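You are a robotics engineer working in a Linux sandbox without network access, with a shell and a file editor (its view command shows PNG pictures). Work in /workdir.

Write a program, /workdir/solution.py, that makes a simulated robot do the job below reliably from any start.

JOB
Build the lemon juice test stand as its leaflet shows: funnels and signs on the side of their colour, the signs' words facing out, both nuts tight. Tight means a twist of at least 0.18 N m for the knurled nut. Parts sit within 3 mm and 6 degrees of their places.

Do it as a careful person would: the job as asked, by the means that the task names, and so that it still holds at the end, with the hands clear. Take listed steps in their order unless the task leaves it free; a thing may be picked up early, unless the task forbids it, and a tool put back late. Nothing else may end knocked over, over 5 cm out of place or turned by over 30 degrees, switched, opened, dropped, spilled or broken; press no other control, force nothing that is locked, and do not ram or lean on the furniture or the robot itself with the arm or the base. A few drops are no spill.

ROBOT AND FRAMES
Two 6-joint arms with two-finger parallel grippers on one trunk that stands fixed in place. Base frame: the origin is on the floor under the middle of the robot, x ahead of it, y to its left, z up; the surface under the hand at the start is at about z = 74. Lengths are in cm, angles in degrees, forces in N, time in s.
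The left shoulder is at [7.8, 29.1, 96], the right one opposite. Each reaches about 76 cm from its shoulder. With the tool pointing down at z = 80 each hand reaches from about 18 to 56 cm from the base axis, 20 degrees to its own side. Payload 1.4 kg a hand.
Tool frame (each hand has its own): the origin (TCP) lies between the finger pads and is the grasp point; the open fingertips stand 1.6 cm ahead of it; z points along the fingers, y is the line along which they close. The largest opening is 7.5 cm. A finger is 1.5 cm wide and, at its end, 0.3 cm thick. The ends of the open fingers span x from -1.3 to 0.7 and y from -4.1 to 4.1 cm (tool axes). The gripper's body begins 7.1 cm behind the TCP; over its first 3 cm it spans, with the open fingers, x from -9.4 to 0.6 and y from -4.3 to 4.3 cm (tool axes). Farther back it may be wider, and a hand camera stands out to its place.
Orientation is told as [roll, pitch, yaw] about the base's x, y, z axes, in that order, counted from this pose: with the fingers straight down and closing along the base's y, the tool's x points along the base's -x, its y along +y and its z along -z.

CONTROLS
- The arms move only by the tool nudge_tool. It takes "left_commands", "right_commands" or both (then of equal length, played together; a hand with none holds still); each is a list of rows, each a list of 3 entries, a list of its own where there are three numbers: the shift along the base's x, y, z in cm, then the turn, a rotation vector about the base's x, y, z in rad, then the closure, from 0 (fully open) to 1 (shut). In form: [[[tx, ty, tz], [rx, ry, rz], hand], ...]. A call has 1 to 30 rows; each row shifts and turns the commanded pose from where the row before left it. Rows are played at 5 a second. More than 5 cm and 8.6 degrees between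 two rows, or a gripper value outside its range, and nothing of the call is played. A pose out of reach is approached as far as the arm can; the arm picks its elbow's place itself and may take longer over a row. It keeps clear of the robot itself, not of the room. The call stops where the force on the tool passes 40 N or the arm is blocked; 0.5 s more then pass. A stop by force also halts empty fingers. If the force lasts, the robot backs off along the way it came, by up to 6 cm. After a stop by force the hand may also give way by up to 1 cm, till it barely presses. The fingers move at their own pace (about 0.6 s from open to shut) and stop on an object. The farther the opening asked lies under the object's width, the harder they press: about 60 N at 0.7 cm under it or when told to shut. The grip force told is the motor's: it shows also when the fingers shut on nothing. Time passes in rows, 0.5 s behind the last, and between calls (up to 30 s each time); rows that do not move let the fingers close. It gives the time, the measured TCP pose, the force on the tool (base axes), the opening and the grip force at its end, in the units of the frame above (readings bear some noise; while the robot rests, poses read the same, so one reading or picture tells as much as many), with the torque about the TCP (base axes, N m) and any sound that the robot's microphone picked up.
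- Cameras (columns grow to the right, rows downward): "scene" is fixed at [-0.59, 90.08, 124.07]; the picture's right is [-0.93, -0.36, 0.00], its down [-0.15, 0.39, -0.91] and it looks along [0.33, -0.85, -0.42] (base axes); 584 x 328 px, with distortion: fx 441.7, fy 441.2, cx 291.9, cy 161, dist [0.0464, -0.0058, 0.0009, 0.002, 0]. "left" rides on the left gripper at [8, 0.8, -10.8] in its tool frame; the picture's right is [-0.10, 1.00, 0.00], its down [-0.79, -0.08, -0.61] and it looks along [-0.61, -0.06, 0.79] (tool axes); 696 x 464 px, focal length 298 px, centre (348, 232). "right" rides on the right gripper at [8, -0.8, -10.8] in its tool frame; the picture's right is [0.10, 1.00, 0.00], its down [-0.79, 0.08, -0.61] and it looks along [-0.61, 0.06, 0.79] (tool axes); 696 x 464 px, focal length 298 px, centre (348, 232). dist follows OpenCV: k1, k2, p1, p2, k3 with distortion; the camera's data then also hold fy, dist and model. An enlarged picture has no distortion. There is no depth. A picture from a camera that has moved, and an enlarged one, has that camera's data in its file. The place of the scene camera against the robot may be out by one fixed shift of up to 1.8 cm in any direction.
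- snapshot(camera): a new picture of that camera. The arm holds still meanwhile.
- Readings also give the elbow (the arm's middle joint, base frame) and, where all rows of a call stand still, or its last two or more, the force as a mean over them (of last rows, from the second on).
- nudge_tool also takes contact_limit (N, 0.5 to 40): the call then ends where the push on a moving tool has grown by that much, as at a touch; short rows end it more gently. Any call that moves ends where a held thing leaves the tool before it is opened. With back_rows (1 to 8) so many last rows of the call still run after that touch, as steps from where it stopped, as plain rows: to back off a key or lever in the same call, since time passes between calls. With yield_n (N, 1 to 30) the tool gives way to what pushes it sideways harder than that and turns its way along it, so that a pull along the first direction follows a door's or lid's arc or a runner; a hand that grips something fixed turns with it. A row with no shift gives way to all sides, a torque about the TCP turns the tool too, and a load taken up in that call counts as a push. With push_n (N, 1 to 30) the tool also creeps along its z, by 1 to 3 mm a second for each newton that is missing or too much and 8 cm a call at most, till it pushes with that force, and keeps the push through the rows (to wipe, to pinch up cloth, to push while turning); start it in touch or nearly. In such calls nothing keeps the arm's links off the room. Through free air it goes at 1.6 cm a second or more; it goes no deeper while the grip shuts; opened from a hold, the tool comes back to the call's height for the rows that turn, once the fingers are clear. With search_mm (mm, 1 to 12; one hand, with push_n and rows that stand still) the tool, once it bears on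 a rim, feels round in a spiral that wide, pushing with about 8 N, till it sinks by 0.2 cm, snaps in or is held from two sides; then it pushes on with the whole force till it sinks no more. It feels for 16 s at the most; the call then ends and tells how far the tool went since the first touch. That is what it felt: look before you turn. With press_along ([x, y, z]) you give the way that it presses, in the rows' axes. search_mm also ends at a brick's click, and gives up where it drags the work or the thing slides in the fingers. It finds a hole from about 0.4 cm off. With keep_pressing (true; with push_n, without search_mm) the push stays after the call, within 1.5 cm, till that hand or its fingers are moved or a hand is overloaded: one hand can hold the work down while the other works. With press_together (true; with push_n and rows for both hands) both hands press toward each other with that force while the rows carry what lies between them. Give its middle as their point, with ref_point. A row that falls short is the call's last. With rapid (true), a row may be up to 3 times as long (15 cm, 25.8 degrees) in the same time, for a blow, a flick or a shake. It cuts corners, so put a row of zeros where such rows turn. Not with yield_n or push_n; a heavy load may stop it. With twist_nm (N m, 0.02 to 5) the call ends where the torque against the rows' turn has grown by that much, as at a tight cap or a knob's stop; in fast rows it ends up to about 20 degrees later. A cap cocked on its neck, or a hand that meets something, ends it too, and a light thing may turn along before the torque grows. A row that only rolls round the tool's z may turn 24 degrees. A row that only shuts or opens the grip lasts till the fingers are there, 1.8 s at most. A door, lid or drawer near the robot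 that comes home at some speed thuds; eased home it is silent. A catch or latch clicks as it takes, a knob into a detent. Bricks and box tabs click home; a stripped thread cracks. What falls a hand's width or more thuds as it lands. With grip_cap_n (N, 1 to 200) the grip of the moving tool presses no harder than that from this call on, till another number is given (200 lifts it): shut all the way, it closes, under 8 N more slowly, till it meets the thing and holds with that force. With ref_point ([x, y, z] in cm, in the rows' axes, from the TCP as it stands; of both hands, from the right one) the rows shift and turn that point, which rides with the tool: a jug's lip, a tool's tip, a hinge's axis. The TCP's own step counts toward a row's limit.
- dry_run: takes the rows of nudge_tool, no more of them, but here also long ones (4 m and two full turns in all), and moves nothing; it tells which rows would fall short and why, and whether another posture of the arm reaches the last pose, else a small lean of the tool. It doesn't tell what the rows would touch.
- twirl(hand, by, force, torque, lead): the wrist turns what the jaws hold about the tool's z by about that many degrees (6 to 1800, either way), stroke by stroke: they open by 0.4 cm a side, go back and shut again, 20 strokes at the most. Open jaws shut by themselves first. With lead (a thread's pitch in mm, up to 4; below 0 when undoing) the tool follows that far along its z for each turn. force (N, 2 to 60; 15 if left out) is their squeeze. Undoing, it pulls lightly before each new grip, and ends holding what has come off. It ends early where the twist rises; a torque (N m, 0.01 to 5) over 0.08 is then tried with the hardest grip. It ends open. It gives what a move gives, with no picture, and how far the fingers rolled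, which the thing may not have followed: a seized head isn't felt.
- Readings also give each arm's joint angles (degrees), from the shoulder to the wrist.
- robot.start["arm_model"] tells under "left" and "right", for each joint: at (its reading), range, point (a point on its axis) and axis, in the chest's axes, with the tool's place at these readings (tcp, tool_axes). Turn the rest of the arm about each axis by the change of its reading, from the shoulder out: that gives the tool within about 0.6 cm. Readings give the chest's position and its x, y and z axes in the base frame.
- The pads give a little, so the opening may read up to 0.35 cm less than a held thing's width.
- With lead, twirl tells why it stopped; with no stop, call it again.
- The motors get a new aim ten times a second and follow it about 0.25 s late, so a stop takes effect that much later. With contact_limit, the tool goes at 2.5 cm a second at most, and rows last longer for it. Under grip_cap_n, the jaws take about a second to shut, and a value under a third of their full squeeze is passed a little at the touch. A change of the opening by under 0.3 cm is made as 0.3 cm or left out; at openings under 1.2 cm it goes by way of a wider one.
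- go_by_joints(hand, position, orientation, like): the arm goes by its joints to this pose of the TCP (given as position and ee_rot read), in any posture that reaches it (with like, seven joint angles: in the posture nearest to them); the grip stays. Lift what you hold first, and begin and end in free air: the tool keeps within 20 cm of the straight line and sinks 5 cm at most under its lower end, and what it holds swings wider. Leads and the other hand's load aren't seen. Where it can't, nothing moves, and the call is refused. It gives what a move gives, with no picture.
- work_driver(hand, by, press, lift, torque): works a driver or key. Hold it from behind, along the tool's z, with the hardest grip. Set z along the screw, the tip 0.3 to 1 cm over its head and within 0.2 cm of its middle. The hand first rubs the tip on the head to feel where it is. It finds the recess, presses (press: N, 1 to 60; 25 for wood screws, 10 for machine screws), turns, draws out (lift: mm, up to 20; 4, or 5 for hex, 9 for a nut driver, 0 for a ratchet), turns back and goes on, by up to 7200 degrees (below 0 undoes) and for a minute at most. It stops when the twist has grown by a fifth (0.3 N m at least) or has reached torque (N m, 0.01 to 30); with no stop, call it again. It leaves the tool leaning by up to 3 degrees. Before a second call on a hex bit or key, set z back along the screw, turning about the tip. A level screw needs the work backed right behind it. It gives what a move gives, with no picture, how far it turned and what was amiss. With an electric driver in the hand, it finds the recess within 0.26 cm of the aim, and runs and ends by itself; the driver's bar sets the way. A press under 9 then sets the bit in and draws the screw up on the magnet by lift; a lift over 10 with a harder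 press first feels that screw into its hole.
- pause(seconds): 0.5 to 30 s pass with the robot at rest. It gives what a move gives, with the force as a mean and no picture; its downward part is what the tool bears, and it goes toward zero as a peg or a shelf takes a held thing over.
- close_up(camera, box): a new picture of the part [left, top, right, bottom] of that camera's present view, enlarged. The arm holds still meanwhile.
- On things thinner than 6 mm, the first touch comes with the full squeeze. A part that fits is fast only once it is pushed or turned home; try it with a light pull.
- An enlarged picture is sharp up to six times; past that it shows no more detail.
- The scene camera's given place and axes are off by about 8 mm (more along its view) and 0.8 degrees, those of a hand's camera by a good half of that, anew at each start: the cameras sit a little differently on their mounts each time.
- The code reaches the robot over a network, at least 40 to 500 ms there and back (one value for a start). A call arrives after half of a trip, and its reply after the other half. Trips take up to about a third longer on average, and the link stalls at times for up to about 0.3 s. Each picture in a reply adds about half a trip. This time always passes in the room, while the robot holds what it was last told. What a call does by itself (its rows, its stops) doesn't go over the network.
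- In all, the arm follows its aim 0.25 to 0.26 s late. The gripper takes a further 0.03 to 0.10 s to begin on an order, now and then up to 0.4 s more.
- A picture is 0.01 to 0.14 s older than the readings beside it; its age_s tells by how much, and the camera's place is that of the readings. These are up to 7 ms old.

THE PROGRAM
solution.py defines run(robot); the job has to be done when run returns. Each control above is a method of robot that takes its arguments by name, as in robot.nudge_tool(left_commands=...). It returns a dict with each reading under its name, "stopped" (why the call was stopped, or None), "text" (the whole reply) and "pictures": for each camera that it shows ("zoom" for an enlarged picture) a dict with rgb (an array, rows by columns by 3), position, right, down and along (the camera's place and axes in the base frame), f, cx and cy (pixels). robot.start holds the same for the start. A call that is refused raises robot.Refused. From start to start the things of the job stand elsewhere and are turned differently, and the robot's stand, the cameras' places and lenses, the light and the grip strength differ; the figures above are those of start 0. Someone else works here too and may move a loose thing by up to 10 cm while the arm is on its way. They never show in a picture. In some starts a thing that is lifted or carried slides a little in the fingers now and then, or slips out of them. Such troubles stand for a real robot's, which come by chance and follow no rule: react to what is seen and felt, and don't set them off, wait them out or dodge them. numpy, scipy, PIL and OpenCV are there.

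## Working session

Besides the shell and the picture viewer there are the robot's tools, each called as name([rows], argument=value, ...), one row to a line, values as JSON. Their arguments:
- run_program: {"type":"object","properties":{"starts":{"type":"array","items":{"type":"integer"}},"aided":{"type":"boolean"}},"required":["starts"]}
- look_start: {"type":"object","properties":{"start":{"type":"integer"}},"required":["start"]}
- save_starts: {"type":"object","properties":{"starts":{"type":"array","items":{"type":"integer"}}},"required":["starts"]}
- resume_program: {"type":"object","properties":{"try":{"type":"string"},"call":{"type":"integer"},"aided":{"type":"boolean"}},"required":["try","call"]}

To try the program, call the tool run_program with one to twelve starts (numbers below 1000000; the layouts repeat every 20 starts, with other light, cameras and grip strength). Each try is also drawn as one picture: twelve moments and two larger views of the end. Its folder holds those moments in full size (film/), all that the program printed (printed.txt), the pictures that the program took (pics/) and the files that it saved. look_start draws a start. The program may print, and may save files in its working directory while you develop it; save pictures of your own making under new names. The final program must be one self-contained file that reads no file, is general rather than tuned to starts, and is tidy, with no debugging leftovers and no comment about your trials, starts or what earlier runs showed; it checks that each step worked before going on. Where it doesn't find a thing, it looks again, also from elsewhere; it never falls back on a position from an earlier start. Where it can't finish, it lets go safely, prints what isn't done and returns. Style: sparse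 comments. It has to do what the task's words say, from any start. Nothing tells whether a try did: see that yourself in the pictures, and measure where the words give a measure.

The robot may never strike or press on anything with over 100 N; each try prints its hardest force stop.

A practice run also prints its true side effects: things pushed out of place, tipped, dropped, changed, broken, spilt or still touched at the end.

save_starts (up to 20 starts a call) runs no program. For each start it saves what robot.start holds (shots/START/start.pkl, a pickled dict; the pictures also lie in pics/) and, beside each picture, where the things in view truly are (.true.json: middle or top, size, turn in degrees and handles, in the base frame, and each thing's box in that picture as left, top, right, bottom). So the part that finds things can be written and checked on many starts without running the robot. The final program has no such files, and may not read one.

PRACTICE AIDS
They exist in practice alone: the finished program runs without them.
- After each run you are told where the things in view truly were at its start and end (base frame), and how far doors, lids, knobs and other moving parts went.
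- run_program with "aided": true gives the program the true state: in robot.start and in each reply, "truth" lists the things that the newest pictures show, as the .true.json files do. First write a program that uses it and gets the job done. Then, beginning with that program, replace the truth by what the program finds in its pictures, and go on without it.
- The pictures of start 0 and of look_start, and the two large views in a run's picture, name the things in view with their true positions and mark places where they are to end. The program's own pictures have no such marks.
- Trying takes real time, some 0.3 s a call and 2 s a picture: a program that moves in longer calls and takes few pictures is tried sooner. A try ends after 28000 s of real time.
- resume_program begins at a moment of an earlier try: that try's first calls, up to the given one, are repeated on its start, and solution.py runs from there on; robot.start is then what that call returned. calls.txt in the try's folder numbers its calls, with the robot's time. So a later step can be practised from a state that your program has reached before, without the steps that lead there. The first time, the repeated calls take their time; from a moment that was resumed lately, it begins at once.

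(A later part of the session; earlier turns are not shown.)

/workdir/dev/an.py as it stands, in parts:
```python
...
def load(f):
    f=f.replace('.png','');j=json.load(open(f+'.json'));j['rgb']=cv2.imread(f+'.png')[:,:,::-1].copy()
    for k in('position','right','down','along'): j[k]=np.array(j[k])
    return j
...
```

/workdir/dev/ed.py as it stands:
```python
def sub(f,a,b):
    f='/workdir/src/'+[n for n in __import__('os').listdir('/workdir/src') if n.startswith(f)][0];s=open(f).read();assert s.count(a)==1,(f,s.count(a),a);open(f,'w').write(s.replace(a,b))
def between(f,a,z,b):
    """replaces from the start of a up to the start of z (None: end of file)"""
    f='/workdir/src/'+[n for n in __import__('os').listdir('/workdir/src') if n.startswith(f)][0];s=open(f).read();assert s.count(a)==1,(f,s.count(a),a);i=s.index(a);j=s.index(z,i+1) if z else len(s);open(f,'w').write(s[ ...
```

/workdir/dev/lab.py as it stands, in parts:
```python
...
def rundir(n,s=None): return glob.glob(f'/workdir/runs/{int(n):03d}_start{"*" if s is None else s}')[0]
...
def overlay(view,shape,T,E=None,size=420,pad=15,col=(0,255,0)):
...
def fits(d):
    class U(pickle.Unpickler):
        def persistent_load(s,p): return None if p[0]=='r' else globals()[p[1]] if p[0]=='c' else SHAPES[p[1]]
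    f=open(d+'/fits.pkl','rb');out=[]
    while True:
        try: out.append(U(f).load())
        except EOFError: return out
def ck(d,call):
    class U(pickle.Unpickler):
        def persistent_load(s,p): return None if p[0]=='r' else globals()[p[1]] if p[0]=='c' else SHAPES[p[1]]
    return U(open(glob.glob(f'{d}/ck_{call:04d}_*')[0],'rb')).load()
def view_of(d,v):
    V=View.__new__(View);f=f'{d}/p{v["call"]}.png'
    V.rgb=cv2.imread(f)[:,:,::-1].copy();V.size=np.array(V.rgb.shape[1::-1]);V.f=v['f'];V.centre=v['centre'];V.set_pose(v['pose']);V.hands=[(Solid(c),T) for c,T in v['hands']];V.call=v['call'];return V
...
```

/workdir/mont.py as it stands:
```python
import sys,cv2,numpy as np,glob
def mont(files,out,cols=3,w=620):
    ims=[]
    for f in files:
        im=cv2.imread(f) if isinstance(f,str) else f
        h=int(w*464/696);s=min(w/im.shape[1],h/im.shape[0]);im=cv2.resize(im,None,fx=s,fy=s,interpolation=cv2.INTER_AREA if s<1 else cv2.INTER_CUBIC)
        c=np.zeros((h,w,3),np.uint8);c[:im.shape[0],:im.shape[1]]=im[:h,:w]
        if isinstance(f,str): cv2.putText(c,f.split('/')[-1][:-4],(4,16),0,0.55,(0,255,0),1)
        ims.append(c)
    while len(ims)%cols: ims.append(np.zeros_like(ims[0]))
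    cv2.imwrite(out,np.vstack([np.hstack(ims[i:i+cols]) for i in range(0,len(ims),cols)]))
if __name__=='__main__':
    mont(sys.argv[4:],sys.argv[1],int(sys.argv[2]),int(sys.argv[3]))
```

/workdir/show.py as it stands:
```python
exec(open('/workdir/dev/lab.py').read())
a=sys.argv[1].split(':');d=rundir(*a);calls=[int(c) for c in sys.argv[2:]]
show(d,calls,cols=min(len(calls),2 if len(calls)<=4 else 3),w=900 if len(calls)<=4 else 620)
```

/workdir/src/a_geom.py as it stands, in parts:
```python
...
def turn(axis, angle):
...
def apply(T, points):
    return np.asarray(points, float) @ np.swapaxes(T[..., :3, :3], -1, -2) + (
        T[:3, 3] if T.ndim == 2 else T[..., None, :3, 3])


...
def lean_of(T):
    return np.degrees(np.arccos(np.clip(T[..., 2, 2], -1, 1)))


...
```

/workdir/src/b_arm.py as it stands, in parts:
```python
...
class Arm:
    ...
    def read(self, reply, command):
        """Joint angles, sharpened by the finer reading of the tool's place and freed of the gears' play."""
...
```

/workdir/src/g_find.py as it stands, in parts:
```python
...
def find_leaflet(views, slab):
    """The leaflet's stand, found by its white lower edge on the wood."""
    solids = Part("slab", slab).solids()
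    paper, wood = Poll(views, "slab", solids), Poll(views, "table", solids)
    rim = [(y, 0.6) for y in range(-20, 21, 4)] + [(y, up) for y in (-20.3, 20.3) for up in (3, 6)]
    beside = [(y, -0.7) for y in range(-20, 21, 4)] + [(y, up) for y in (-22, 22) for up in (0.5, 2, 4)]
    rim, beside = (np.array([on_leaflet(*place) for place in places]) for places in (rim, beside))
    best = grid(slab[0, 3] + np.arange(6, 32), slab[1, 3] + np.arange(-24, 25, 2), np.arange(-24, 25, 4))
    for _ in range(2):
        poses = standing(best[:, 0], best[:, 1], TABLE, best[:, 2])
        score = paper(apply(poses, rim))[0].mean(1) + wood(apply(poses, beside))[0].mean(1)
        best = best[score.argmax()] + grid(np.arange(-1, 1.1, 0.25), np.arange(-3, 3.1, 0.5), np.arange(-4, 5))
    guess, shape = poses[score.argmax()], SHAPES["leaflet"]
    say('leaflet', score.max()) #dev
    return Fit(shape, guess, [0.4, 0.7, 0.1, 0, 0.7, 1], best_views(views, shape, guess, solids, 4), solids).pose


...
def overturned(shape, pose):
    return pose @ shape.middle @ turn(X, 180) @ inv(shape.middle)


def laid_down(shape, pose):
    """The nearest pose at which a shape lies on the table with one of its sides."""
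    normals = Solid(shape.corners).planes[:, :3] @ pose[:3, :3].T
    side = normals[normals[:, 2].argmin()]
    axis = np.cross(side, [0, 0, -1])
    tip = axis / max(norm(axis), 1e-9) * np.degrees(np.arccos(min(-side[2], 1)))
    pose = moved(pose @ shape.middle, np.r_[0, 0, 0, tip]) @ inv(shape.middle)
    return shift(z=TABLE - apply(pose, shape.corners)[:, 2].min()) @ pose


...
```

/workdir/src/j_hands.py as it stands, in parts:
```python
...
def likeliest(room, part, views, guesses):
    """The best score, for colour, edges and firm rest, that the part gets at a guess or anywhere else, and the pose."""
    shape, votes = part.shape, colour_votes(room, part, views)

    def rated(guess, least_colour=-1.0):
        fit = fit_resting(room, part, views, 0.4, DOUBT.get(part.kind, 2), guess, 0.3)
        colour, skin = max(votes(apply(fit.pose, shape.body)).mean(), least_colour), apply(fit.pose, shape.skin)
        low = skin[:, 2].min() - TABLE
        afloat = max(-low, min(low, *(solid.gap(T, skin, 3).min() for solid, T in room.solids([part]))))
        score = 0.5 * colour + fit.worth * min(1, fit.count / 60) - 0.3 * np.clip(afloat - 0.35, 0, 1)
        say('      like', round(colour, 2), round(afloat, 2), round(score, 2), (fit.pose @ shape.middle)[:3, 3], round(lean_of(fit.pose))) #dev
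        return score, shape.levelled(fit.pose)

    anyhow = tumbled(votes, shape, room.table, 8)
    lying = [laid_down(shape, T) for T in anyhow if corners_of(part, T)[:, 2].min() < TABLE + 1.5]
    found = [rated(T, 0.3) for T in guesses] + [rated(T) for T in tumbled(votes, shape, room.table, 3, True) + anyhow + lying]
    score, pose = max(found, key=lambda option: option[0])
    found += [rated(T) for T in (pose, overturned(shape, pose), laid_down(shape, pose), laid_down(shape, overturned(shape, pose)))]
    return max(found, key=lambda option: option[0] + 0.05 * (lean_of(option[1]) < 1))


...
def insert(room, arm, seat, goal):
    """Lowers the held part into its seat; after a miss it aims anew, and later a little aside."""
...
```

```bash
cd /workdir && python3 show.py 48:110 995 997 999 1001 1003 1005 && grep -n "DROP" -A42 runs/048_start110/say.txt | tail -60 | cut -c1-170; cat dev/lab.py
```

```text
714:    DROP blue funnel [36.44 17.84 84.58]
715-    TROUBLE the blue funnel has slipped out
716-    see blue funnel 0.15 0.05 396 [ 0.09 -0.26  0.21  0.04  0.16  0.4 ]
717-      like 0.3 3.0 0.02 [36.53 17.58 87.5 ] 0
718-    see blue funnel 0.14 0.09 451 [ 0.58 -0.06 -0.18  0.02  0.01  2.45]
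719-      like 0.3 0.27 0.33 [36.05 18.08 76.43] 0
720-    see blue funnel 0.35 0.27 173 [-0.   -0.05 -0.03 -0.11 -0.41 -1.35]
721-      like 0.3 -0.1 0.63 [55.49 17.85 87.89] 0
722-    see blue funnel 0.29 0.24 376 [-0.49 -0.46 -0.92  0.07  0.01  0.28]
723-      like 0.69 0.93 0.57 [31.03 15.59 75.78] 0
724-    see blue funnel 0.27 0.1 416 [ 0.48  0.96 -0.54 -0.09  0.04 -0.84]
725-      like 0.67 0.54 0.58 [30.82 15.55 76.16] 0
726-    see blue funnel 0.27 0.14 405 [-0.07 -0.05 -0.01 -0.05  0.03  0.35]
727-      like 0.73 0.01 0.67 [30.1  16.23 76.69] 0
728-    see blue funnel 0.26 0.21 546 [ 0.3  -0.35 -0.54  5.31 -4.71  1.44]
729-      like 0.87 0.66 0.7 [30.35 14.71 76.49] 49
730-    see blue funnel 0.25 0.16 479 [ 0.27  0.54 -1.04  3.3  -8.23 -0.18]
731-      like 0.83 0.5 0.7 [29.84 14.78 76.73] 41
732-    see blue funnel 0.24 0.2 566 [ 0.12 -0.36 -0.24 -2.96 -3.39  1.22]
733-      like 0.91 0.32 0.79 [30.62 15.76 76.82] 50
734-    see blue funnel 0.23 0.17 486 [-0.03 -0.02 -0.01  0.4  -0.15 -0.12]
735-      like 0.89 0.33 0.75 [31.03 16.55 77.74] 84
736-    see blue funnel 0.29 0.23 471 [-0.55 -0.5  -0.19 -0.7   2.09  6.87]
737-      like 0.83 0.92 0.62 [30.51 16.33 77.21] 86
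738-    see blue funnel 0.26 0.2 492 [ 0.11 -0.11 -0.06 -1.5  -1.09  0.55]
739-      like 0.89 0.65 0.7 [30.21 14.34 76.88] 72
740-    see blue funnel 0.29 0.19 553 [ 0.59  0.04 -0.55  0.85  7.58  4.5 ]
741-      like 0.88 0.23 0.82 [32.26 14.94 77.69] 80
742-    see blue funnel 0.24 0.18 511 [ 0.18 -0.44 -0.33 -8.22 -1.89  0.96]
743-      like 0.78 0.21 0.71 [30.34 15.32 77.42] 44
744-    see blue funnel 0.25 0.16 561 [ 0.26 -0.14 -0.42  4.31 -4.72  0.03]
745-      like 0.9 0.32 0.77 [30.35 14.93 76.72] 54
746-    see blue funnel 0.29 0.2 479 [ 0.71  0.62 -0.95  3.5  -9.76  0.57]
747-      like 0.83 0.73 0.68 [30.19 14.85 76.52] 35
748-    see blue funnel 0.25 0.2 578 [ 0.5  -0.09 -0.27 -2.57 -4.63 -4.38]
749-      like 0.84 0.21 0.76 [30.99 15.79 76.81] 56
750-    see blue funnel 0.25 0.18 489 [ 0.22 -0.25 -0.33  2.7  -0.77  2.05]
751-      like 0.84 0.58 0.67 [31.39 16.33 77.72] 93
752-    see blue funnel 0.24 0.19 478 [ 0.05  0.02 -0.21 -0.6   1.14  0.33]
753-      like 0.82 0.22 0.73 [30.83 16.71 77.96] 90
754-    see blue funnel 0.25 0.18 510 [ 0.18  0.13 -0.45  8.87  0.21  2.03]
755-      like 0.83 0.32 0.74 [30.25 14.35 76.76] 52
756-    see blue funnel 0.29 0.2 563 [ 0.36 -0.15 -0.72  1.33 10.86  0.64]
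import sys,glob,os,pickle,time
sys.path.insert(0,'/workdir')
for _f in sorted(glob.glob('/workdir/src/*.py')): exec(compile(open(_f).read(),_f,'exec'))
from mont import mont
from lay import things
np.set_printoptions(precision=2,suppress=True,linewidth=200)
class Fake: pass
def rundir(n,s=None): return glob.glob(f'/workdir/runs/{int(n):03d}_start{"*" if s is None else s}')[0]
def survey_data(d,cal=True):
    r=Fake();r.start=pickle.load(open(d+'/log.pkl','rb'))[0][2];room=Room(r);A={a.name:a for a in room.arms};V=[]
    for p in pickle.load(open(d+'/views.pkl','rb')):
        a=A[p['arm']];a.q=a.command=p['posture'];V.append(View(p,a,[]))
    def repose():
        for v in V: T=v.arm.tool_at(v.posture);v.set_pose(T@v.arm.camera_mount());v.hands=hand_solids(T,7.5)
    repose()
    if os.path.exists(d+'/cal.pkl'): S,F=pickle.load(open(d+'/cal.pkl','rb'))
    else:
        S=[(i,v.inverse@f.pose) for i,v in enumerate(V[:18]) for f in [slab_in(v)] if f];F={a.name:fingers_in([v for v in V if v.arm is a]) for a in room.arms}
        pickle.dump((S,F),open(d+'/cal.pkl','wb'))
    S=[(V[i],T) for i,T in S];F={A[k]:f for k,f in F.items()}
    slab=calibrate(room.arms,S,F);repose()
    return room,V,S,F,slab
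def overlay(view,shape,T,E=None,size=420,pad=15,col=(0,255,0)):
    if E is None:
        eye=apply(inv(T),view.eye);E=shape.outline(eye)
        for s in shape.solids: E=E[~s.hides(eye,E[:,:3],-.04)]
    u=view.project(apply(T,E[:,:3]));lo=u.min(0)-pad;hi=u.max(0)+pad;k=min(size*1.5/(hi-lo)[0],size/(hi-lo)[1]);c=(lo+hi)/2
    o=np.array([size*.75,size/2])-c*k
    im=cv2.warpAffine((255*(view.rgb[:,:,::-1]/255.)**.75).astype(np.uint8),np.array([[k,0,o[0]],[0,k,o[1]]]),(int(size*1.5),size),flags=cv2.INTER_CUBIC)
    for p in u*k+o: cv2.circle(im,(int(p[0]*16),int(p[1]*16)),14,col,-1,cv2.LINE_AA,4)
    return im
KIND={'marble slab':'slab','funnel bridge':'bridge','square post':'post','test glass':'glass','knurled nut':'nut','pip sieve':'sieve','reamer cone':'cone','post holder':'rack'}
def true_parts(i,slab=None,T=None):
    out=[]
    for t in (T or things(i%20)):
        n=t['name'];k=KIND.get(n) or n.split()[1];P=standing(t['centre'][0],t['centre'][1],t['foot_top_z'][0],t['yaw'])
        if k=='funnel': P=P@shift(y=.95)
        out.append(Part(k,P,None if n in KIND else n.split()[0]))
    if slab is not None:
        D=slab@inv([p for p in out if p.kind=='slab'][0].pose)
        for p in out: p.pose=D@p.pose
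    return out
import io
def fits(d):
    class U(pickle.Unpickler):
        def persistent_load(s,p): return None if p[0]=='r' else globals()[p[1]] if p[0]=='c' else SHAPES[p[1]]
    f=open(d+'/fits.pkl','rb');out=[]
    while True:
        try: out.append(U(f).load())
        except EOFError: return out
def ck(d,call):
    class U(pickle.Unpickler):
        def persistent_load(s,p): return None if p[0]=='r' else globals()[p[1]] if p[0]=='c' else SHAPES[p[1]]
    return U(open(glob.glob(f'{d}/ck_{call:04d}_*')[0],'rb')).load()
def view_of(d,v):
    V=View.__new__(View);f=f'{d}/p{v["call"]}.png'
    V.rgb=cv2.imread(f)[:,:,::-1].copy();V.size=np.array(V.rgb.shape[1::-1]);V.f=v['f'];V.centre=v['centre'];V.set_pose(v['pose']);V.hands=[(Solid(c),T) for c,T in v['hands']];V.call=v['call'];return V
def refit(d,F,**k): return Fit(SHAPES[F['kind']],F['guess'],k.pop('spread',F['spread']),[view_of(d,v) for v in F['views']],[(Solid(c),T) for c,T in F['others']],**k)
def show(d,calls,out='v/a.png',cols=3,w=620):
    """pictures with the visible edge samples of all fits made on them"""
    FS=fits(d);ims=[]
    for c in calls:
        im=None
        for F in FS:
            for v in F['views']:
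                if v['call']!=c: continue
                V=view_of(d,v)
                if im is None: im=cv2.resize((255*(V.rgb[:,:,::-1]/255.)**.75).astype(np.uint8),None,fx=1.5,fy=1.5,interpolation=cv2.INTER_CUBIC)
                f=Fit.__new__(Fit);f.shape=SHAPES[F['kind']];f.views=[V];f.blockers=[[(Solid(c_),T) for c_,T in F['others']]+V.hands]
                E=f.samples(F['pose'])[0]
                for p in (V.project(apply(F['pose'],E[:,:3]))+.5)*1.5-.5: cv2.circle(im,(int(p[0]*16),int(p[1]*16)),30,(0,255,0) if F['match']>.3 else (255,0,255),-1,cv2.LINE_AA,4)
        if im is None: im=cv2.imread(f'{d}/p{c}.png')
        cv2.putText(im,str(c),(5,30),0,1,(0,255,255),2);ims.append(im)
    mont(ims,out,cols,w)
def dims(make,p0,recs,sig=.1,iters=5,widths=(.2,.15,.1,.07,.05),loose=1.):
    """recs: (dir, fit record). Joint Gauss-Newton on the shape's parameters and all poses."""
    names=list(p0);p=np.array([p0[n] for n in names],float);p_0=p.copy();mk=lambda p:make(**dict(zip(names,p)))
    D=[]
    for d,F in recs:
        f=Fit.__new__(Fit);f.views=[view_of(d,v) for v in F['views']][-1:];f.guess=F['pose'];f.spread=F['spread']*loose;f.images=[v.smooth() for v in f.views]
        f.blockers=[[(Solid(c),T) for c,T in F['others']]+v.hands for v in f.views];f.z=np.zeros(6);D.append(f)
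    for width in widths:
      for rep in range(2):
        S=mk(p);Sp=[mk(p+1e-3*e) for e in np.eye(len(p))];H=np.eye(len(p))/sig**2;g=-(p-p_0)/sig**2;keep=[];ms=[]
        for f in D:
            v=f.views[0];poses=f.pose_at(f.z+np.vstack([np.zeros(6),1e-3*np.eye(6)]));T=poses[0];eye=apply(inv(T),v.eye);E=S.outline(eye);m=np.ones(len(E),bool)
            for so in S.solids: m&=~so.hides(eye,E[:,:3],-.04)
            P=apply(T,E[:,:3]);m&=v.inside(v.project(P),5)&v.sees(P,f.blockers[0],-.1)
            u,n=f.across(v,poses,E[m]);sc=v.scale(T[:3,3]);reach=max(width*sc,2);off,w=f.nearest_edges(f.images[0],u[0],n[0],reach);noise=np.hypot(.5,.015*sc)
            A=((u[1:]-u[0])*n[0]).sum(-1).T/1e-3/noise;b=off/noise
            B=np.array([((v.project(apply(T,o[m,:3]))-u[0])*n[0]).sum(-1)/1e-3/noise if len(o)==len(m) else 0*b for o in (s.outline(eye) for s in Sp)]).T
            w2=.3*w/(1+(b/(reach/noise/2.5))**2);Haa=A.T@(A*w2[:,None])+np.eye(6);Hab=A.T@(B*w2[:,None]);ga=A.T@(w2*b)-f.z;K=np.linalg.inv(Haa)
            H+=B.T@(B*w2[:,None])-Hab.T@K@Hab;g+=B.T@(w2*b)-Hab.T@K@ga;keep.append((K,Hab,ga));ms.append(np.mean(w*np.exp(-.5*(b/1.5)**2)))
        dp=np.linalg.solve(H,g);p=p+dp
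        for f,(K,Hab,ga) in zip(D,keep): f.z=f.z+K@(ga-Hab@dp)
    print({n:(round(float(x),3),round(float(s),3)) for n,x,s in zip(names,p,np.sqrt(np.diag(np.linalg.inv(H))))},np.array(ms))
    return mk(p),D
def recs(kind,runs,least=.3):
    return [(rundir(*(r if isinstance(r,tuple) else (r,))),F) for r in runs for F in fits(rundir(*(r if isinstance(r,tuple) else (r,)))) if F['kind']==kind and F['match']>least]
def show_dims(S,D,idx,cols=3):
    mont([overlay(D[i].views[0],S,D[i].pose_at(D[i].z)) for i in idx],'v/a.png',cols,620)
def motion_log(d,room=None):
    """per nudge call and arm: (call, arm, commands, q before, q after)"""
    L=pickle.load(open(d+'/log.pkl','rb'));k=next(i for i,l in enumerate(L) if l)
    if room is None: r=Fake();r.start=L[k][2];room=Room(r)
    out=[]
    for i,(name,kw,r) in list(enumerate(L))[k+1:] if not k else [(i,L[i]) for i in range(k+1,len(L))]:
        if name!='nudge_tool' or 'refused' in r: continue
        for a in room.arms:
            rows=kw.get(a.name+'_commands')
            if rows:
                T=forward(a.side,a.command);C=[a.command]
                for t,w,_ in rows: T=moved(T,np.r_[t,np.degrees(w)]);C.append(inverse(a.side,T))
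                q0=a.q.copy();a.command=C[-1];a.read(r,r['stopped']);out.append((i,a,np.array(C),q0,a.q.copy()))
    return out
def bench(d):
    """room with calibrated arms, survey views, slab pose"""
    L=pickle.load(open(d+'/log.pkl','rb'));n=int(sorted(glob.glob(d+'/ck_*survey*'))[0].split('ck_')[1][:4]);old=ck(d,n)
    r=Fake();r.start=L[0][2];room=Room(r);V=[];A={a.name:a for a in room.arms}
    for a,o in zip(room.arms,old.arms): a.errors=o.errors
    for i,(name,kw,rep) in enumerate(L[:n+1]):
        if 'left_joint angles' in rep:
            for a in room.arms: a.read(rep,None)
        if name=='snapshot':
            a=A[kw['camera']];p=dict(rep['pictures'][a.name]);p['rgb']=cv2.imread(f'{d}/p{i}.png')[:,:,::-1].copy();v=View(p,a,hand_solids(a.tool,7.5));v.call=i;V.append(v)
    for a in room.arms: a.wood=wood_of([v for v in V if v.arm is a])
    return room,V,old.parts[0].pose
```

View /workdir/v/a.png

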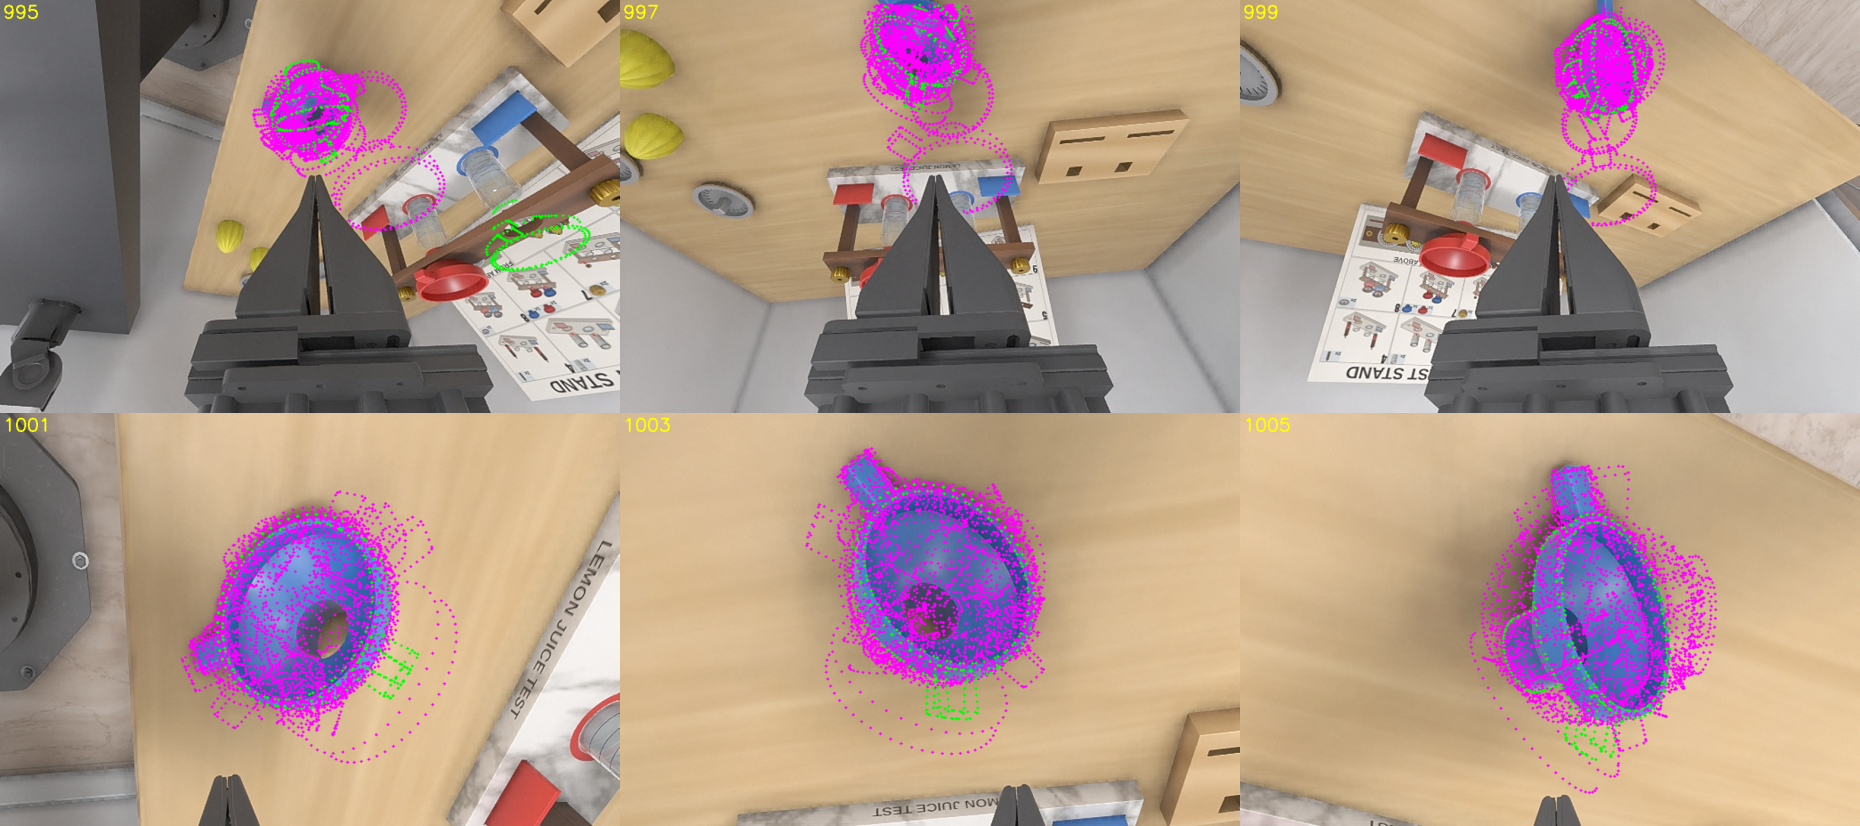

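```bash
cd /workdir && cat dev/h1.py; cat src/d_vision.py | sed -n 60,182p; sed -n 1,75p src/c_shapes.py
```

```text
NAMES=dict(sign='sign',glass='glass',post='square post',bridge='bridge',nut='nut',funnel='funnel',sieve='sieve',cone='cone')
def true_of(part):
    seen={}
    for l in REC.log[::-1][:14]:
        if l and l[2].get('truth'):
            c=[t for t in l[2]['truth'] if NAMES[part.kind] in t['name'] and (part.colour==part.kind or part.colour in t['name'])]
            c=[t for t in c if all(norm(np.array(t['centre'])-(p.pose@p.shape.middle)[:3,3])>2.2 for p in ROOM.parts if p is not part and p.kind==part.kind)]
            if c: return min(c,key=lambda t:norm(np.array(t['centre'])-(part.pose@part.shape.middle)[:3,3]))
def tumble(room,part,rng):
    places=free_poses(room,part,margin=5) or free_poses(room,part)
    for _ in range(4):
        if room.holder(part): break
        step_on(room,part,places)
    arm=room.holder(part)
    if not arm: raise Trouble('not picked')
    lo,hi=[(20,60),(60,110),(60,110),(125,180)][rng.integers(4)]
    P=np.array([places[i][:3,3] for i in rng.integers(len(places),size=6000)]);P[:,0]=np.maximum(P[:,0],room.table[0]+10)
    poses=shift(*(P+[0,0,1]*rng.uniform(6,16,(6000,1))).T);poses[:,:3,:3]=Rotation.random(6000,random_state=int(rng.integers(1e6))).as_matrix();poses=poses@inv(part.shape.middle)
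    q=arm.joints(poses@inv(arm.load[1]));ok=leeway(q)>3;poses,q=poses[ok],q[ok]
    ok=room.clearance(arm,q,arm.opening,arm.load)>2.6;poses,q=poses[ok],q[ok];L=lean_of(poses)
    k=np.argmin(np.maximum(np.maximum(lo-L,L-hi),0)+0.3*np.maximum(180-lean_of(arm.tool_at(q))-70,0))
    room.park(arm.mate);room.travel(arm,q[k]);part.pose,arm.load=arm.tool@arm.load[1],None;arm.grip(FULL_OPENING)
    say('TUMBLE',len(REC.log),part.name,round(L[k]),part.pose[:3,3])
    recover(room,arm,part,[])
def _run(robot):
    global ROOM
    ROOM=room=Room(robot)
    room.seats=[Seat(room,kind,side) for kind in ("sign","glass","post","bridge","nut","funnel","sieve","cone") for side in ((0,) if kind=="bridge" else (1,-1))]
    survey(room);find_missing(room);checkpoint(room,'survey')
    rng=np.random.default_rng(int(abs(robot.start['left_position'][0])*1000))
    todo=[[p for p in room.parts if p.kind==k][rng.integers(1 if k=='bridge' else 2)] for k in KINDS]
    for part in todo:
        try:
            try: tumble(room,part,rng)
            finally:
                t=true_of(part);say('FOUND',len(REC.log),part.name,(part.pose@part.shape.middle)[:3,3],round(lean_of(part.pose)),round(yaw_of(part.pose)),part.keyed,'true',t and (t['centre'],t['tilt'],t['yaw']))
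                checkpoint(room,'found_'+part.kind)
            seat=[s for s in room.seats if s.kind=='sign' and s.colour==part.colour][0] if part.kind=='sign' else None
            if lean_of(part.pose)<1 and not seat: say('RESCUE',part.name,'stands');continue
            for n in range(12):
                if step_on(room,part,[seat.pose()] if seat else free_poses(room,part),seat): break
            else: raise Trouble('12 steps')
            part.done=bool(seat);t=true_of(part);say('RESCUE',part.name,'ok',n+1,t and (t['centre'],t['tilt'],t['yaw']))
        except (Trouble,Lost) as e:
            say('RESCUE',part.name,'FAILED',len(REC.log),e);t=true_of(part)
            arm=room.holder(part)
            if arm:
                with contextlib.suppress(Trouble): room.park(arm)
                arm.load=None;arm.grip(FULL_OPENING)
            elif t and t['centre'][2]>70: part.pose=standing(*t['centre'][:2],TABLE,t['yaw'])
    withdraw(room)
KINDS=['nut','cone','sieve','funnel','post','glass','sign','bridge']
        self.spread = np.diag(spread) if np.ndim(spread) == 1 else spread
        self.blockers = [list(others) + v.hands for v in views]
        self.images = [v.smooth() for v in views]
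        starts = [(np.zeros(6), 2)] + [(z, 0) for z in (self.search() if search else [])]
        self.worth, self.match, self.weakest, self.z, self.count = max(
            (self.refine(*start) for start in starts), key=lambda fit: fit[0] - 0.003 * fit[3] @ fit[3])
        self.pose = self.pose_at(self.z)
        self.good = self.match > 0.47 and self.weakest > 0.25 and self.count > 15

    def pose_at(self, z):
        return moved(self.guess, z @ self.spread.T)

    def samples(self, T):
        """For each view, the visible edge samples in the shape's frame."""
        found = []
        for view, blockers in zip(self.views, self.blockers):
            eye = apply(inv(T), view.eye)
            E = self.shape.outline(eye)
            for solid in self.shape.solids:
                E = E[~solid.hides(eye, E[:, :3], -0.04)]
            P = apply(T, E[:, :3])
            found.append(E[view.inside(view.project(P), 5) & view.sees(P, blockers, -0.1)])
        return found

    @staticmethod
    def across(view, T, E):
        u = view.project(apply(T, E[:, :3]))
        t = view.project(apply(T, E[:, :3] + 0.01 * E[:, 3:])) - u
        t /= norm(t)[..., None] + 1e-12
        return u, t[..., ::-1] * [1, -1]

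    def search(self):
        rng = np.random.default_rng(0)
        sets = [(v, E[::len(E) // 70 + 1]) for v, E in zip(self.views, self.samples(self.guess)) if len(E) > 8]
        if not sets:
            return []
        maps = [self.edge_maps(v) for v, _ in sets]
        zs = np.vstack([np.zeros(6), rng.normal(size=(2500, 6)) * 1.15])
        for blur, keep in ((2.6, 40), (1.6, 12), (0.9, 1)):
            poses, score = self.pose_at(zs), 0
            for (view, E), (zoom, layers) in zip(sets, maps):
                u, n = self.across(view, poses, E)
                layer = np.round(np.arctan2(n[..., 1], n[..., 0]) * 8 / np.pi).astype(int) % 8
                soft = cv2.GaussianBlur(cv2.dilate(layers, np.ones((3, 3)), iterations=int(blur)), (0, 0), blur)
                pixel = np.clip(np.round((u + 0.5) * zoom - 0.5), 0, np.array(soft.shape[1::-1]) - 1).astype(int)
                score = score + soft[pixel[..., 1], pixel[..., 0], layer].sum(1)
            score = score / sum(len(E) for _, E in sets) - 0.003 * (zs ** 2).sum(1)
            best = zs[np.argsort(-score)[:keep]]
            jitter = min(0.4, 0.09 * blur / np.abs(self.spread[:3]).max())
            zs = np.vstack([best, best[rng.integers(keep, size=1200)] + rng.normal(size=(1200, 6)) * jitter])
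        return best

    def edge_maps(self, view):
        zoom = min(1.0, 10 / view.scale(self.guess[:3, 3]))
        image = cv2.resize(view.smooth(), None, fx=zoom, fy=zoom, interpolation=cv2.INTER_AREA)
        gy, gx = np.gradient(np.log(image + 15), axis=(0, 1))
        xx, xy, yy = (gx * gx).sum(-1), (gx * gy).sum(-1), (gy * gy).sum(-1)
        strength, way = np.sqrt(xx + yy), np.arctan2(2 * xy, xx - yy)
        facing = np.maximum(np.cos(way[..., None] - np.arange(8, dtype=np.float32) * np.float32(np.pi / 4)), 0)
        return zoom, (strength ** 2 / (strength ** 2 + 0.06 ** 2))[..., None] * facing

    def nearest_edges(self, image, u, n, reach):
        s = np.arange(-reach - 1, reach + 1.01, 0.5)
        along = n[:, ::-1] * [1, -1]
        line = sum(sample(image, (u + k * along)[:, None] + s[:, None] * n[:, None]) for k in (-2, -0.7, 0.7, 2)) / 4
        step = norm(line[:, 2:] - line[:, :-2])
        contrast = step / (norm(line[:, 1:-1]) + 25)
        s, rows = s[1:-1], np.arange(len(u))
        peak = (step[:, 1:-1] >= step[:, :-2]) & (step[:, 1:-1] >= step[:, 2:])
        worth = np.sqrt(contrast[:, 1:-1]) * np.exp(-(s[1:-1] / reach) ** 2) * peak
        i = worth.argmax(1) + 1
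        a, b, c = step[rows, i - 1], step[rows, i], step[rows, i + 1]
        offset = s[i] + 0.25 * np.clip((a - c) / np.minimum(a - 2 * b + c, -1e-6), -1, 1)
        strength = contrast[rows, i] * (worth.max(1) > 0)
        return offset, strength ** 2 / (strength ** 2 + 0.02 ** 2)

    @staticmethod
    def doubled(E, u, n, scale):
        """Which samples lie, in the picture, on another edge of the shape."""
        apart = u[:, None] - u
        close = (np.abs((apart * n[:, None]).sum(-1)) < 1.5) & (norm(apart) < 0.45 * scale) & (np.abs(n @ n.T) > 0.95)
        return (close & (norm(E[:, None, :3] - E[:, :3]) > 1)).any(1)

    def refine(self, z, skip):
        """Gives the fit's worth, the share of edges that match in all and in the weakest way, z and the number of samples."""
        for width in (0.3, 0.22, 0.15, 0.1, 0.07, 0.07)[skip:]:
            poses = self.pose_at(z + np.vstack([np.zeros(6), 1e-3 * np.eye(6)]))
            rows, seen = [], []
            for view, image, E in zip(self.views, self.images, self.samples(poses[0])):
                if len(E):
                    u, n = self.across(view, poses, E)
                    scale = view.scale(poses[0, :3, 3])
                    reach = max(width * scale, 1.5 + 8 * width)
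                    offset, weight = self.nearest_edges(image, u[0], n[0], reach)
                    slope = ((u[1:] - u[0]) * n[0]).sum(-1).T / 1e-3
                    noise = np.hypot(0.5, 0.015 * scale)
                    rows.append(np.column_stack([slope / noise, offset / noise, weight, np.full(len(E), reach / noise / 4)]))
                    seen.append((E, u[0], n[0], scale))
            if not rows:
                return 0.0, 0.0, 0.0, z, 0
            rows = np.vstack(rows)
            A, b, weight, soft = rows[:, :6], rows[:, 6], rows[:, 7], rows[:, 8]
            dz = np.zeros(6)
            for _ in range(5):
                w = 0.3 * weight / (1 + ((b - A @ dz) / soft) ** 2)
                H = A.T @ (A * w[:, None]) + np.eye(6)
                dz = np.linalg.solve(H, A.T @ (w * b) - z)
            z = z + dz
        hits = weight * np.exp(-0.5 * ((b - A @ dz) / 1.5) ** 2)
        weakest = eigh(A.T @ (A * hits[:, None]) + 10 * np.eye(6), A.T @ A + 10 * np.eye(6))[0][0]
        worth = (hits * (1 - 0.6 * np.concatenate([self.doubled(*edges) for edges in seen]))).mean() + 0.5 * weakest
        return worth, hits.mean(), weakest, z, len(rows)


def spread_in(frame_pose, pose, sigmas):
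    """A spread given along the axes of, and about the origin of, another frame."""
    R, arm = frame_pose[:3, :3], pose[:3, 3] - frame_pose[:3, 3]
    L = np.zeros((6, 6))
    L[:3, :3], L[3:, 3:] = R, R
    L[:3, 3:] = np.radians(np.cross(R.T, arm).T)
    return L * sigmas


# ---------------------------------------------------------------- shapes of the parts and of the hand

def edge(a, b, n, inset=0.1):
    """Edge samples: rows of a point and the direction of the edge there."""
    a, b = np.array(a, float), np.array(b, float)
    inset = min(inset, 0.5 / norm(b - a))
    points = a + np.linspace(inset, 1 - inset, n)[:, None] * (b - a)
    return np.hstack([points, np.tile((b - a) / norm(b - a), (n, 1))])


def frame(hx, hy, z, counts, x=0.0, y=0.0):
    c = [(x - hx, y - hy, z), (x + hx, y - hy, z), (x + hx, y + hy, z), (x - hx, y + hy, z)]
    return np.vstack([edge(c[i], c[(i + 1) % 4], counts[i % 2]) for i in range(4)])


def uprights(hx, hy, z0, z1, n, x=0.0, y=0.0):
    return np.vstack([edge((x + i * hx, y + j * hy, z0), (x + i * hx, y + j * hy, z1), n)
                      for i in (-1, 1) for j in (-1, 1)])


def circle(r, z, n, x=0.0, y=0.0):
    return np.hstack([ring(r, z, n, x, y), ring(1, 0, n)[:, [1, 0, 2]] * [-1, 1, 0]])


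def creases(corners, spacing):
    """Edge samples of a convex body, each followed by the normals of the two faces that meet there."""
    hull, found = ConvexHull(corners), []
    for i, k in np.ndindex(hull.neighbors.shape):
        normals = hull.equations[[i, hull.neighbors[i, k]], :3]
        if i < hull.neighbors[i, k] and normals[0] @ normals[1] < 0.999:
            a, b = corners[np.delete(hull.simplices[i], k)]
            found += [np.r_[row, normals.ravel()] for row in edge(a, b, int(norm(b - a) / spacing))]
    return np.array(found)


def grid(xs, ys, zs):
    return np.array(list(itertools.product(xs, ys, zs)), float)


class Shape:
    """A part with its origin in the middle of its foot; it looks the same after a turn by period (0: any turn).

    spots show its colour. Flanks (round walls, as r0, z0, r1, z1) and creases count only where they bound its outline."""

    def __init__(self, solids, edges, spots, flanks=(), period=0, creases=np.zeros((0, 12))):
        self.solids, self.edges, self.spots = solids, np.vstack([np.zeros((0, 6)), *edges]), spots
        self.flanks, self.period, self.creases = flanks, period, creases
        corners = np.vstack([s.corners for s in solids])
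        self.height, self.radius = corners[:, 2].max(), norm(corners[:, :2]).max()
        self.skin = np.vstack([s.skin(1.3) for s in solids])
        self.corners, self.middle = corners, shift(z=self.height / 2)
        inner = np.vstack([p + 0.3 * (s.middle - p) / np.maximum(norm(s.middle - p), 0.3)[:, None]
                           for s in solids for p in [s.skin(1.3)]])
        self.body = np.random.default_rng(0).permutation(inner)[:60]

    def levelled(self, T):
        return upright(T) if lean_of(T) < min(6, 28 / self.radius) else T

    def outline(self, eye):
        facing = np.einsum("nij,nj->ni", self.creases[:, 6:].reshape(-1, 2, 3), eye - self.creases[:, :3])
        found = [self.edges, self.creases[facing.prod(1) < 0, :6]]
        for r0, z0, r1, z1 in self.flanks:
            c = (r0 + (r1 - r0) / (z1 - z0) * (eye[2] - z0)) / max(norm(eye[:2]), 1e-6)
            if abs(c) < 0.95:
                for a in np.arctan2(eye[1], eye[0]) + np.arccos(c) * np.array([1, -1]):
                    u = np.array([np.cos(a), np.sin(a)])
                    found.append(edge([*r0 * u, z0], [*r1 * u, z1], int(2.5 * np.hypot(z1 - z0, r1 - r0)) + 1))
        return np.vstack(found)


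SLAB_TOP, SLOT_X, SLOT_Y, SOCKET_X, RING_X, ROW_Y = 2.2, 10.8, -4.2, 12.5, 5.2, 1.0
POST_WOOD, POST_TOP, BRIDGE_TOP, FUNNEL_TOP, NUT_TOP = 11.8, 14.0, 1.2, 5.4, 1.6
CONE_RIB = [(2.4, 0), (2.4, 0.9), (2.4, 1.85), (2.32, 2.43), (2.14, 3.04), (1.86, 3.65), (1.48, 4.25), (0.98, 4.86), (0.36, 5.32)]
```

```bash
cd /workdir && grep -n "found again" runs/04[4-8]*/say.txt | awk -F: '{c[$1]++; if (c[$1]<=4) print}' | cut -c1-140; ls runs/048_start110 | grep ck_
```

```text
runs/044_start45/say.txt:633:    found again blue funnel 1.02 [38.97 -0.58 76.77] 0
runs/044_start46/say.txt:609:    found again sieve 1.33 [ 28.69 -47.85  75.54] 0
runs/044_start60/say.txt:606:    found again blue funnel 1.32 [ 66.9  -36.87  76.58] 0
runs/044_start65/say.txt:231:    found again glass 1.32 [43.6  29.44 75.86] 89
runs/044_start66/say.txt:340:    found again bridge 1.47 [34.75 -0.35 74.84] 0
runs/044_start66/say.txt:622:    found again nut 1.4 [50.69  7.79 88.39] 0
runs/044_start70/say.txt:665:    found again sieve 1.34 [ 43.56 -27.79  75.44] 0
runs/044_start74/say.txt:267:    found again glass 1.09 [32.   21.82 75.99] 89
runs/044_start76/say.txt:521:    found again red funnel 1.11 [ 43.46 -18.14  76.59] 0
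runs/044_start78/say.txt:507:    found again red funnel 1.21 [ 53.22 -18.81  76.64] 0
runs/044_start79/say.txt:577:    found again red funnel 1.25 [ 37.59 -23.04  76.67] 0
runs/047_start80/say.txt:642:    found again blue funnel 1.22 [ 67.04 -36.87  76.51] 0
runs/047_start84/say.txt:189:    found again glass 1.09 [39.86 38.74 77.82] 0
runs/047_start84/say.txt:446:    found again bridge 1.24 [32.65 15.46 74.6 ] 0
runs/047_start84/say.txt:610:    found again nut 1.41 [22.24 -1.65 75.23] 0
runs/047_start87/say.txt:225:    found again glass 1.35 [46.85 37.95 77.87] 0
runs/047_start88/say.txt:674:    found again sieve 1.33 [ 48.32 -15.37  75.38] 0
runs/047_start88/say.txt:825:    found again sieve 1.24 [35.81  0.06 75.8 ] 0
runs/047_start88/say.txt:954:    found again sieve 1.24 [40.87 -6.92 75.47] 0
runs/047_start89/say.txt:216:    found again blue sign 1.33 [50.06 17.8  77.14] 0
runs/047_start91/say.txt:518:    found again nut 1.22 [45.33 31.36 74.74] 0
runs/047_start91/say.txt:643:    found again nut 1.39 [35.26 -5.46 75.03] 0
runs/047_start91/say.txt:993:    found again sieve 1.48 [ 51.03 -23.31  75.41] 0
runs/047_start93/say.txt:121:    found again red sign 1.19 [59.54 34.06 77.68] 0
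runs/047_start93/say.txt:236:    found again red sign 1.18 [59.48 34.06 77.66] 0
runs/047_start93/say.txt:348:    found again red sign 1.3 [59.61 34.09 77.58] 0
runs/047_start93/say.txt:456:    found again red sign 1.13 [59.71 34.02 76.87] 0
runs/047_start94/say.txt:649:    found again blue funnel 1.1 [ 61.48 -41.85  76.79] 59
runs/047_start94/say.txt:900:    found again cone 1.47 [ 24.47 -33.68  76.5 ] 0
runs/048_start100/say.txt:220:    found again glass 1.22 [21.52 27.09 77.8 ] 0
runs/048_start103/say.txt:486:    found again nut 1.05 [ 62.34 -15.43  88.36] 0
runs/048_start103/say.txt:509:    found again nut 0.99 [ 62.34 -15.46  88.36] 0
runs/048_start103/say.txt:532:    found again nut 1.22 [ 62.36 -15.42  88.35] 0
runs/048_start103/say.txt:555:    found again nut 0.94 [ 62.34 -15.45  88.37] 0
runs/048_start110/say.txt:347:    found again nut 1.15 [28.27 19.57 74.87] 0
runs/048_start110/say.txt:816:    found again blue funnel 0.77 [31.96 14.92 76.87] 58
runs/048_start110/say.txt:917:    found again blue funnel 0.78 [31.87 14.88 77.15] 59
runs/048_start110/say.txt:992:    found again blue funnel 0.42 [55.11 17.61 76.82] 173
runs/048_start118/say.txt:578:    found again red funnel 1.13 [32.34 -5.38 76.87] 0
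runs/048_start119/say.txt:194:    found again glass 1.35 [39.17 38.74 77.79] 0
runs/048_start119/say.txt:841:    found again cone 1.25 [35.54 -6.77 76.68] 0
ck_0047_survey.pkl
ck_0113_sign1.pkl
ck_0182_sign-1.pkl
ck_0216_glass1.pkl
ck_0248_glass-1.pkl
ck_0279_post1.pkl
ck_0315_post-1.pkl
ck_0350_bridge0.pkl
ck_0746_nut1.pkl
ck_0908_nut-1.pkl
ck_0962_funnel1.pkl
```

```bash
cd /workdir && python3 - <<'E'
exec(open('/workdir/dev/ed.py').read())
sub('g_', '''def laid_down(shape, pose):''', '''def spun(votes, shape, pose):
    """The turn about a shape's own axis at which it gathers the most votes."""
    poses = pose @ turn(Z, np.arange(-180, 180, 4.0))
    return poses[ndimage.gaussian_filter1d(votes(apply(poses, shape.skin)).mean(1), 1.5, mode="wrap").argmax()]


def laid_down(shape, pose):''')
sub('j_', '''    score, pose = max(found, key=lambda option: option[0])
    found += [rated(T) for T in (pose, overturned(shape, pose), laid_down(shape, pose), laid_down(shape, overturned(shape, pose)))]
''', '''    for _ in range(2):
        pose = max(found, key=lambda option: option[0])[1]
        variants = [pose, overturned(shape, pose), laid_down(shape, pose), laid_down(shape, overturned(shape, pose))]
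        found += [rated(spun(votes, shape, T) if part.kind == "funnel" else T) for T in variants]
''')
E
cat > dev/l1.py <<'E'
# offline likeliest: l1.py RUN:START CK PARTNAME call call call [guess call]
import sys;sys.path.insert(0,'/workdir/dev')
from lab import *
import lab
r,s=sys.argv[1].split(':');d=rundir(r,s);room=ck(d,int(sys.argv[2]));name=sys.argv[3]
part=[p for p in room.parts if p.name==name and not p.done][0]
FS=fits(d);L=pickle.load(open(d+'/log.pkl','rb'))
def V(c):
    v=next(v for F in FS for v in F['views'] if v['call']==c);w=view_of(d,v);w.arm=[a for a in room.arms if a.name==L[c][1]['camera']][0];return w
lab.say=lambda *a:print(*a) if 'like' in a[0] and '-v' in sys.argv else None
pose=None;ims=[]
for grp in sys.argv[4:]:
    if grp=='-v': continue
    views=[V(int(c)) for c in grp.split(',')];t=time.time()
    score,pose=likeliest(room,part,views,[] if pose is None else [pose]);print(grp,round(score,2),(pose@part.shape.middle)[:3,3],lean_of(pose).round(),time.time()-t)
    ims+=[overlay(v,part.shape,pose) for v in views]
mont(ims,'v/a.png',3,520)
E
python3 dev/l1.py 48:110 962 "blue funnel" 995,997,999 1001,1003,1005
```

```text
995,997,999 0.82 [32.26 14.94 77.69] 80.0 10.882374048233032
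1001,1003,1005 0.72 [29.82 16.91 78.77] 125.0 8.518412113189697
```

```bash
cd /workdir && python3 dev/l1.py 48:110 962 "blue funnel" 995,997,999 1001,1003,1005 -v | cut -c1-150; grep -n "funnel" src/c_shapes.py | cut -c1-220; sed -n '/def funnel/,/^def /p' src/c_shapes.py
```

```text
      like 0.69 0.93 0.57 [31.03 15.59 75.78] 0
      like 0.67 0.54 0.58 [30.82 15.55 76.16] 0
      like 0.73 0.01 0.67 [30.1  16.23 76.69] 0
      like 0.87 0.66 0.7 [30.35 14.71 76.49] 49
      like 0.83 0.5 0.7 [29.84 14.78 76.73] 41
      like 0.91 0.32 0.79 [30.62 15.76 76.82] 50
      like 0.89 0.33 0.75 [31.03 16.55 77.74] 84
      like 0.83 0.92 0.62 [30.51 16.33 77.21] 86
      like 0.89 0.65 0.7 [30.21 14.34 76.88] 72
      like 0.88 0.23 0.82 [32.26 14.94 77.69] 80
      like 0.78 0.21 0.71 [30.34 15.32 77.42] 44
      like 0.9 0.32 0.77 [30.35 14.93 76.72] 54
      like 0.83 0.73 0.68 [30.19 14.85 76.52] 35
      like 0.84 0.21 0.76 [30.99 15.79 76.81] 56
      like 0.84 0.58 0.67 [31.39 16.33 77.72] 93
      like 0.82 0.22 0.73 [30.83 16.71 77.96] 90
      like 0.83 0.32 0.74 [30.25 14.35 76.76] 52
      like 0.86 0.02 0.81 [32.12 14.91 77.92] 80
      like 0.84 0.72 0.72 [30.05 16.65 76.46] 46
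      like 0.86 1.9 0.66 [32.56 14.62 77.31] 70
      like 0.91 3.0 0.56 [30.37 15.47 77.06] 92
      like 0.85 1.78 0.55 [32.14 15.05 78.02] 81
      like 0.59 0.07 0.58 [30.41 15.26 79.9 ] 85
      like 0.86 1.9 0.66 [32.56 14.62 77.31] 70
      like 0.91 3.0 0.56 [30.37 15.47 77.06] 92
      like 0.85 1.78 0.55 [32.14 15.05 78.02] 81
      like 0.59 0.07 0.58 [30.41 15.26 79.9 ] 85
995,997,999 0.82 [32.26 14.94 77.69] 80.0 11.792022466659546
      like 0.82 0.25 0.66 [32.23 14.94 77.67] 80
      like 0.75 0.69 0.59 [30.81 15.65 76.01] 0
      like 0.66 0.48 0.51 [30.87 15.66 76.23] 0
      like 0.67 0.49 0.58 [30.77 15.73 76.21] 0
      like 0.86 0.88 0.56 [30.23 15.21 76.31] 23
      like 0.8 0.34 0.63 [30.37 15.45 76.85] 45
      like 0.87 0.47 0.71 [29.97 16.71 78.46] 134
      like 0.79 0.32 0.59 [30.54 15.08 78.35] 65
      like 0.79 0.3 0.71 [31.81 15.57 77.16] 169
      like 0.88 0.49 0.6 [29.39 14.52 76.55] 62
      like 0.87 0.42 0.66 [31.83 14.8  77.46] 79
      like 0.83 0.22 0.72 [29.82 16.91 78.77] 125
      like 0.87 0.54 0.64 [30.14 15.1  76.69] 38
      like 0.79 0.11 0.59 [30.25 15.53 77.1 ] 57
      like 0.82 0.34 0.72 [31.49 15.66 77.47] 174
      like 0.85 0.46 0.62 [30.34 15.56 76.78] 36
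      like 0.78 0.25 0.7 [31.8  15.4  76.89] 174
      like 0.84 0.02 0.61 [29.41 14.53 76.88] 60
      like 0.77 0.3 0.67 [31.12 15.11 77.73] 85
      like 0.84 0.03 0.68 [29.52 16.63 78.17] 89
      like 0.83 0.23 0.72 [29.82 16.91 78.76] 125
      like 0.45 1.8 0.04 [29.82 16.93 78.82] 55
      like 0.83 1.84 0.38 [29.86 16.92 78.08] 90
      like 0.67 0.12 0.54 [30.12 15.58 77.08] 65
      like 0.83 0.23 0.72 [29.82 16.91 78.76] 125
      like 0.45 1.8 0.04 [29.82 16.93 78.82] 55
      like 0.83 1.84 0.38 [29.86 16.92 78.08] 90
      like 0.67 0.12 0.54 [30.12 15.58 77.08] 65
1001,1003,1005 0.72 [29.82 16.91 78.77] 125.0 8.925039052963257
112:    funnel = Shape(
138:                funnel=funnel, sieve=sieve, cone=cone, socket=socket, rack=rack)
```

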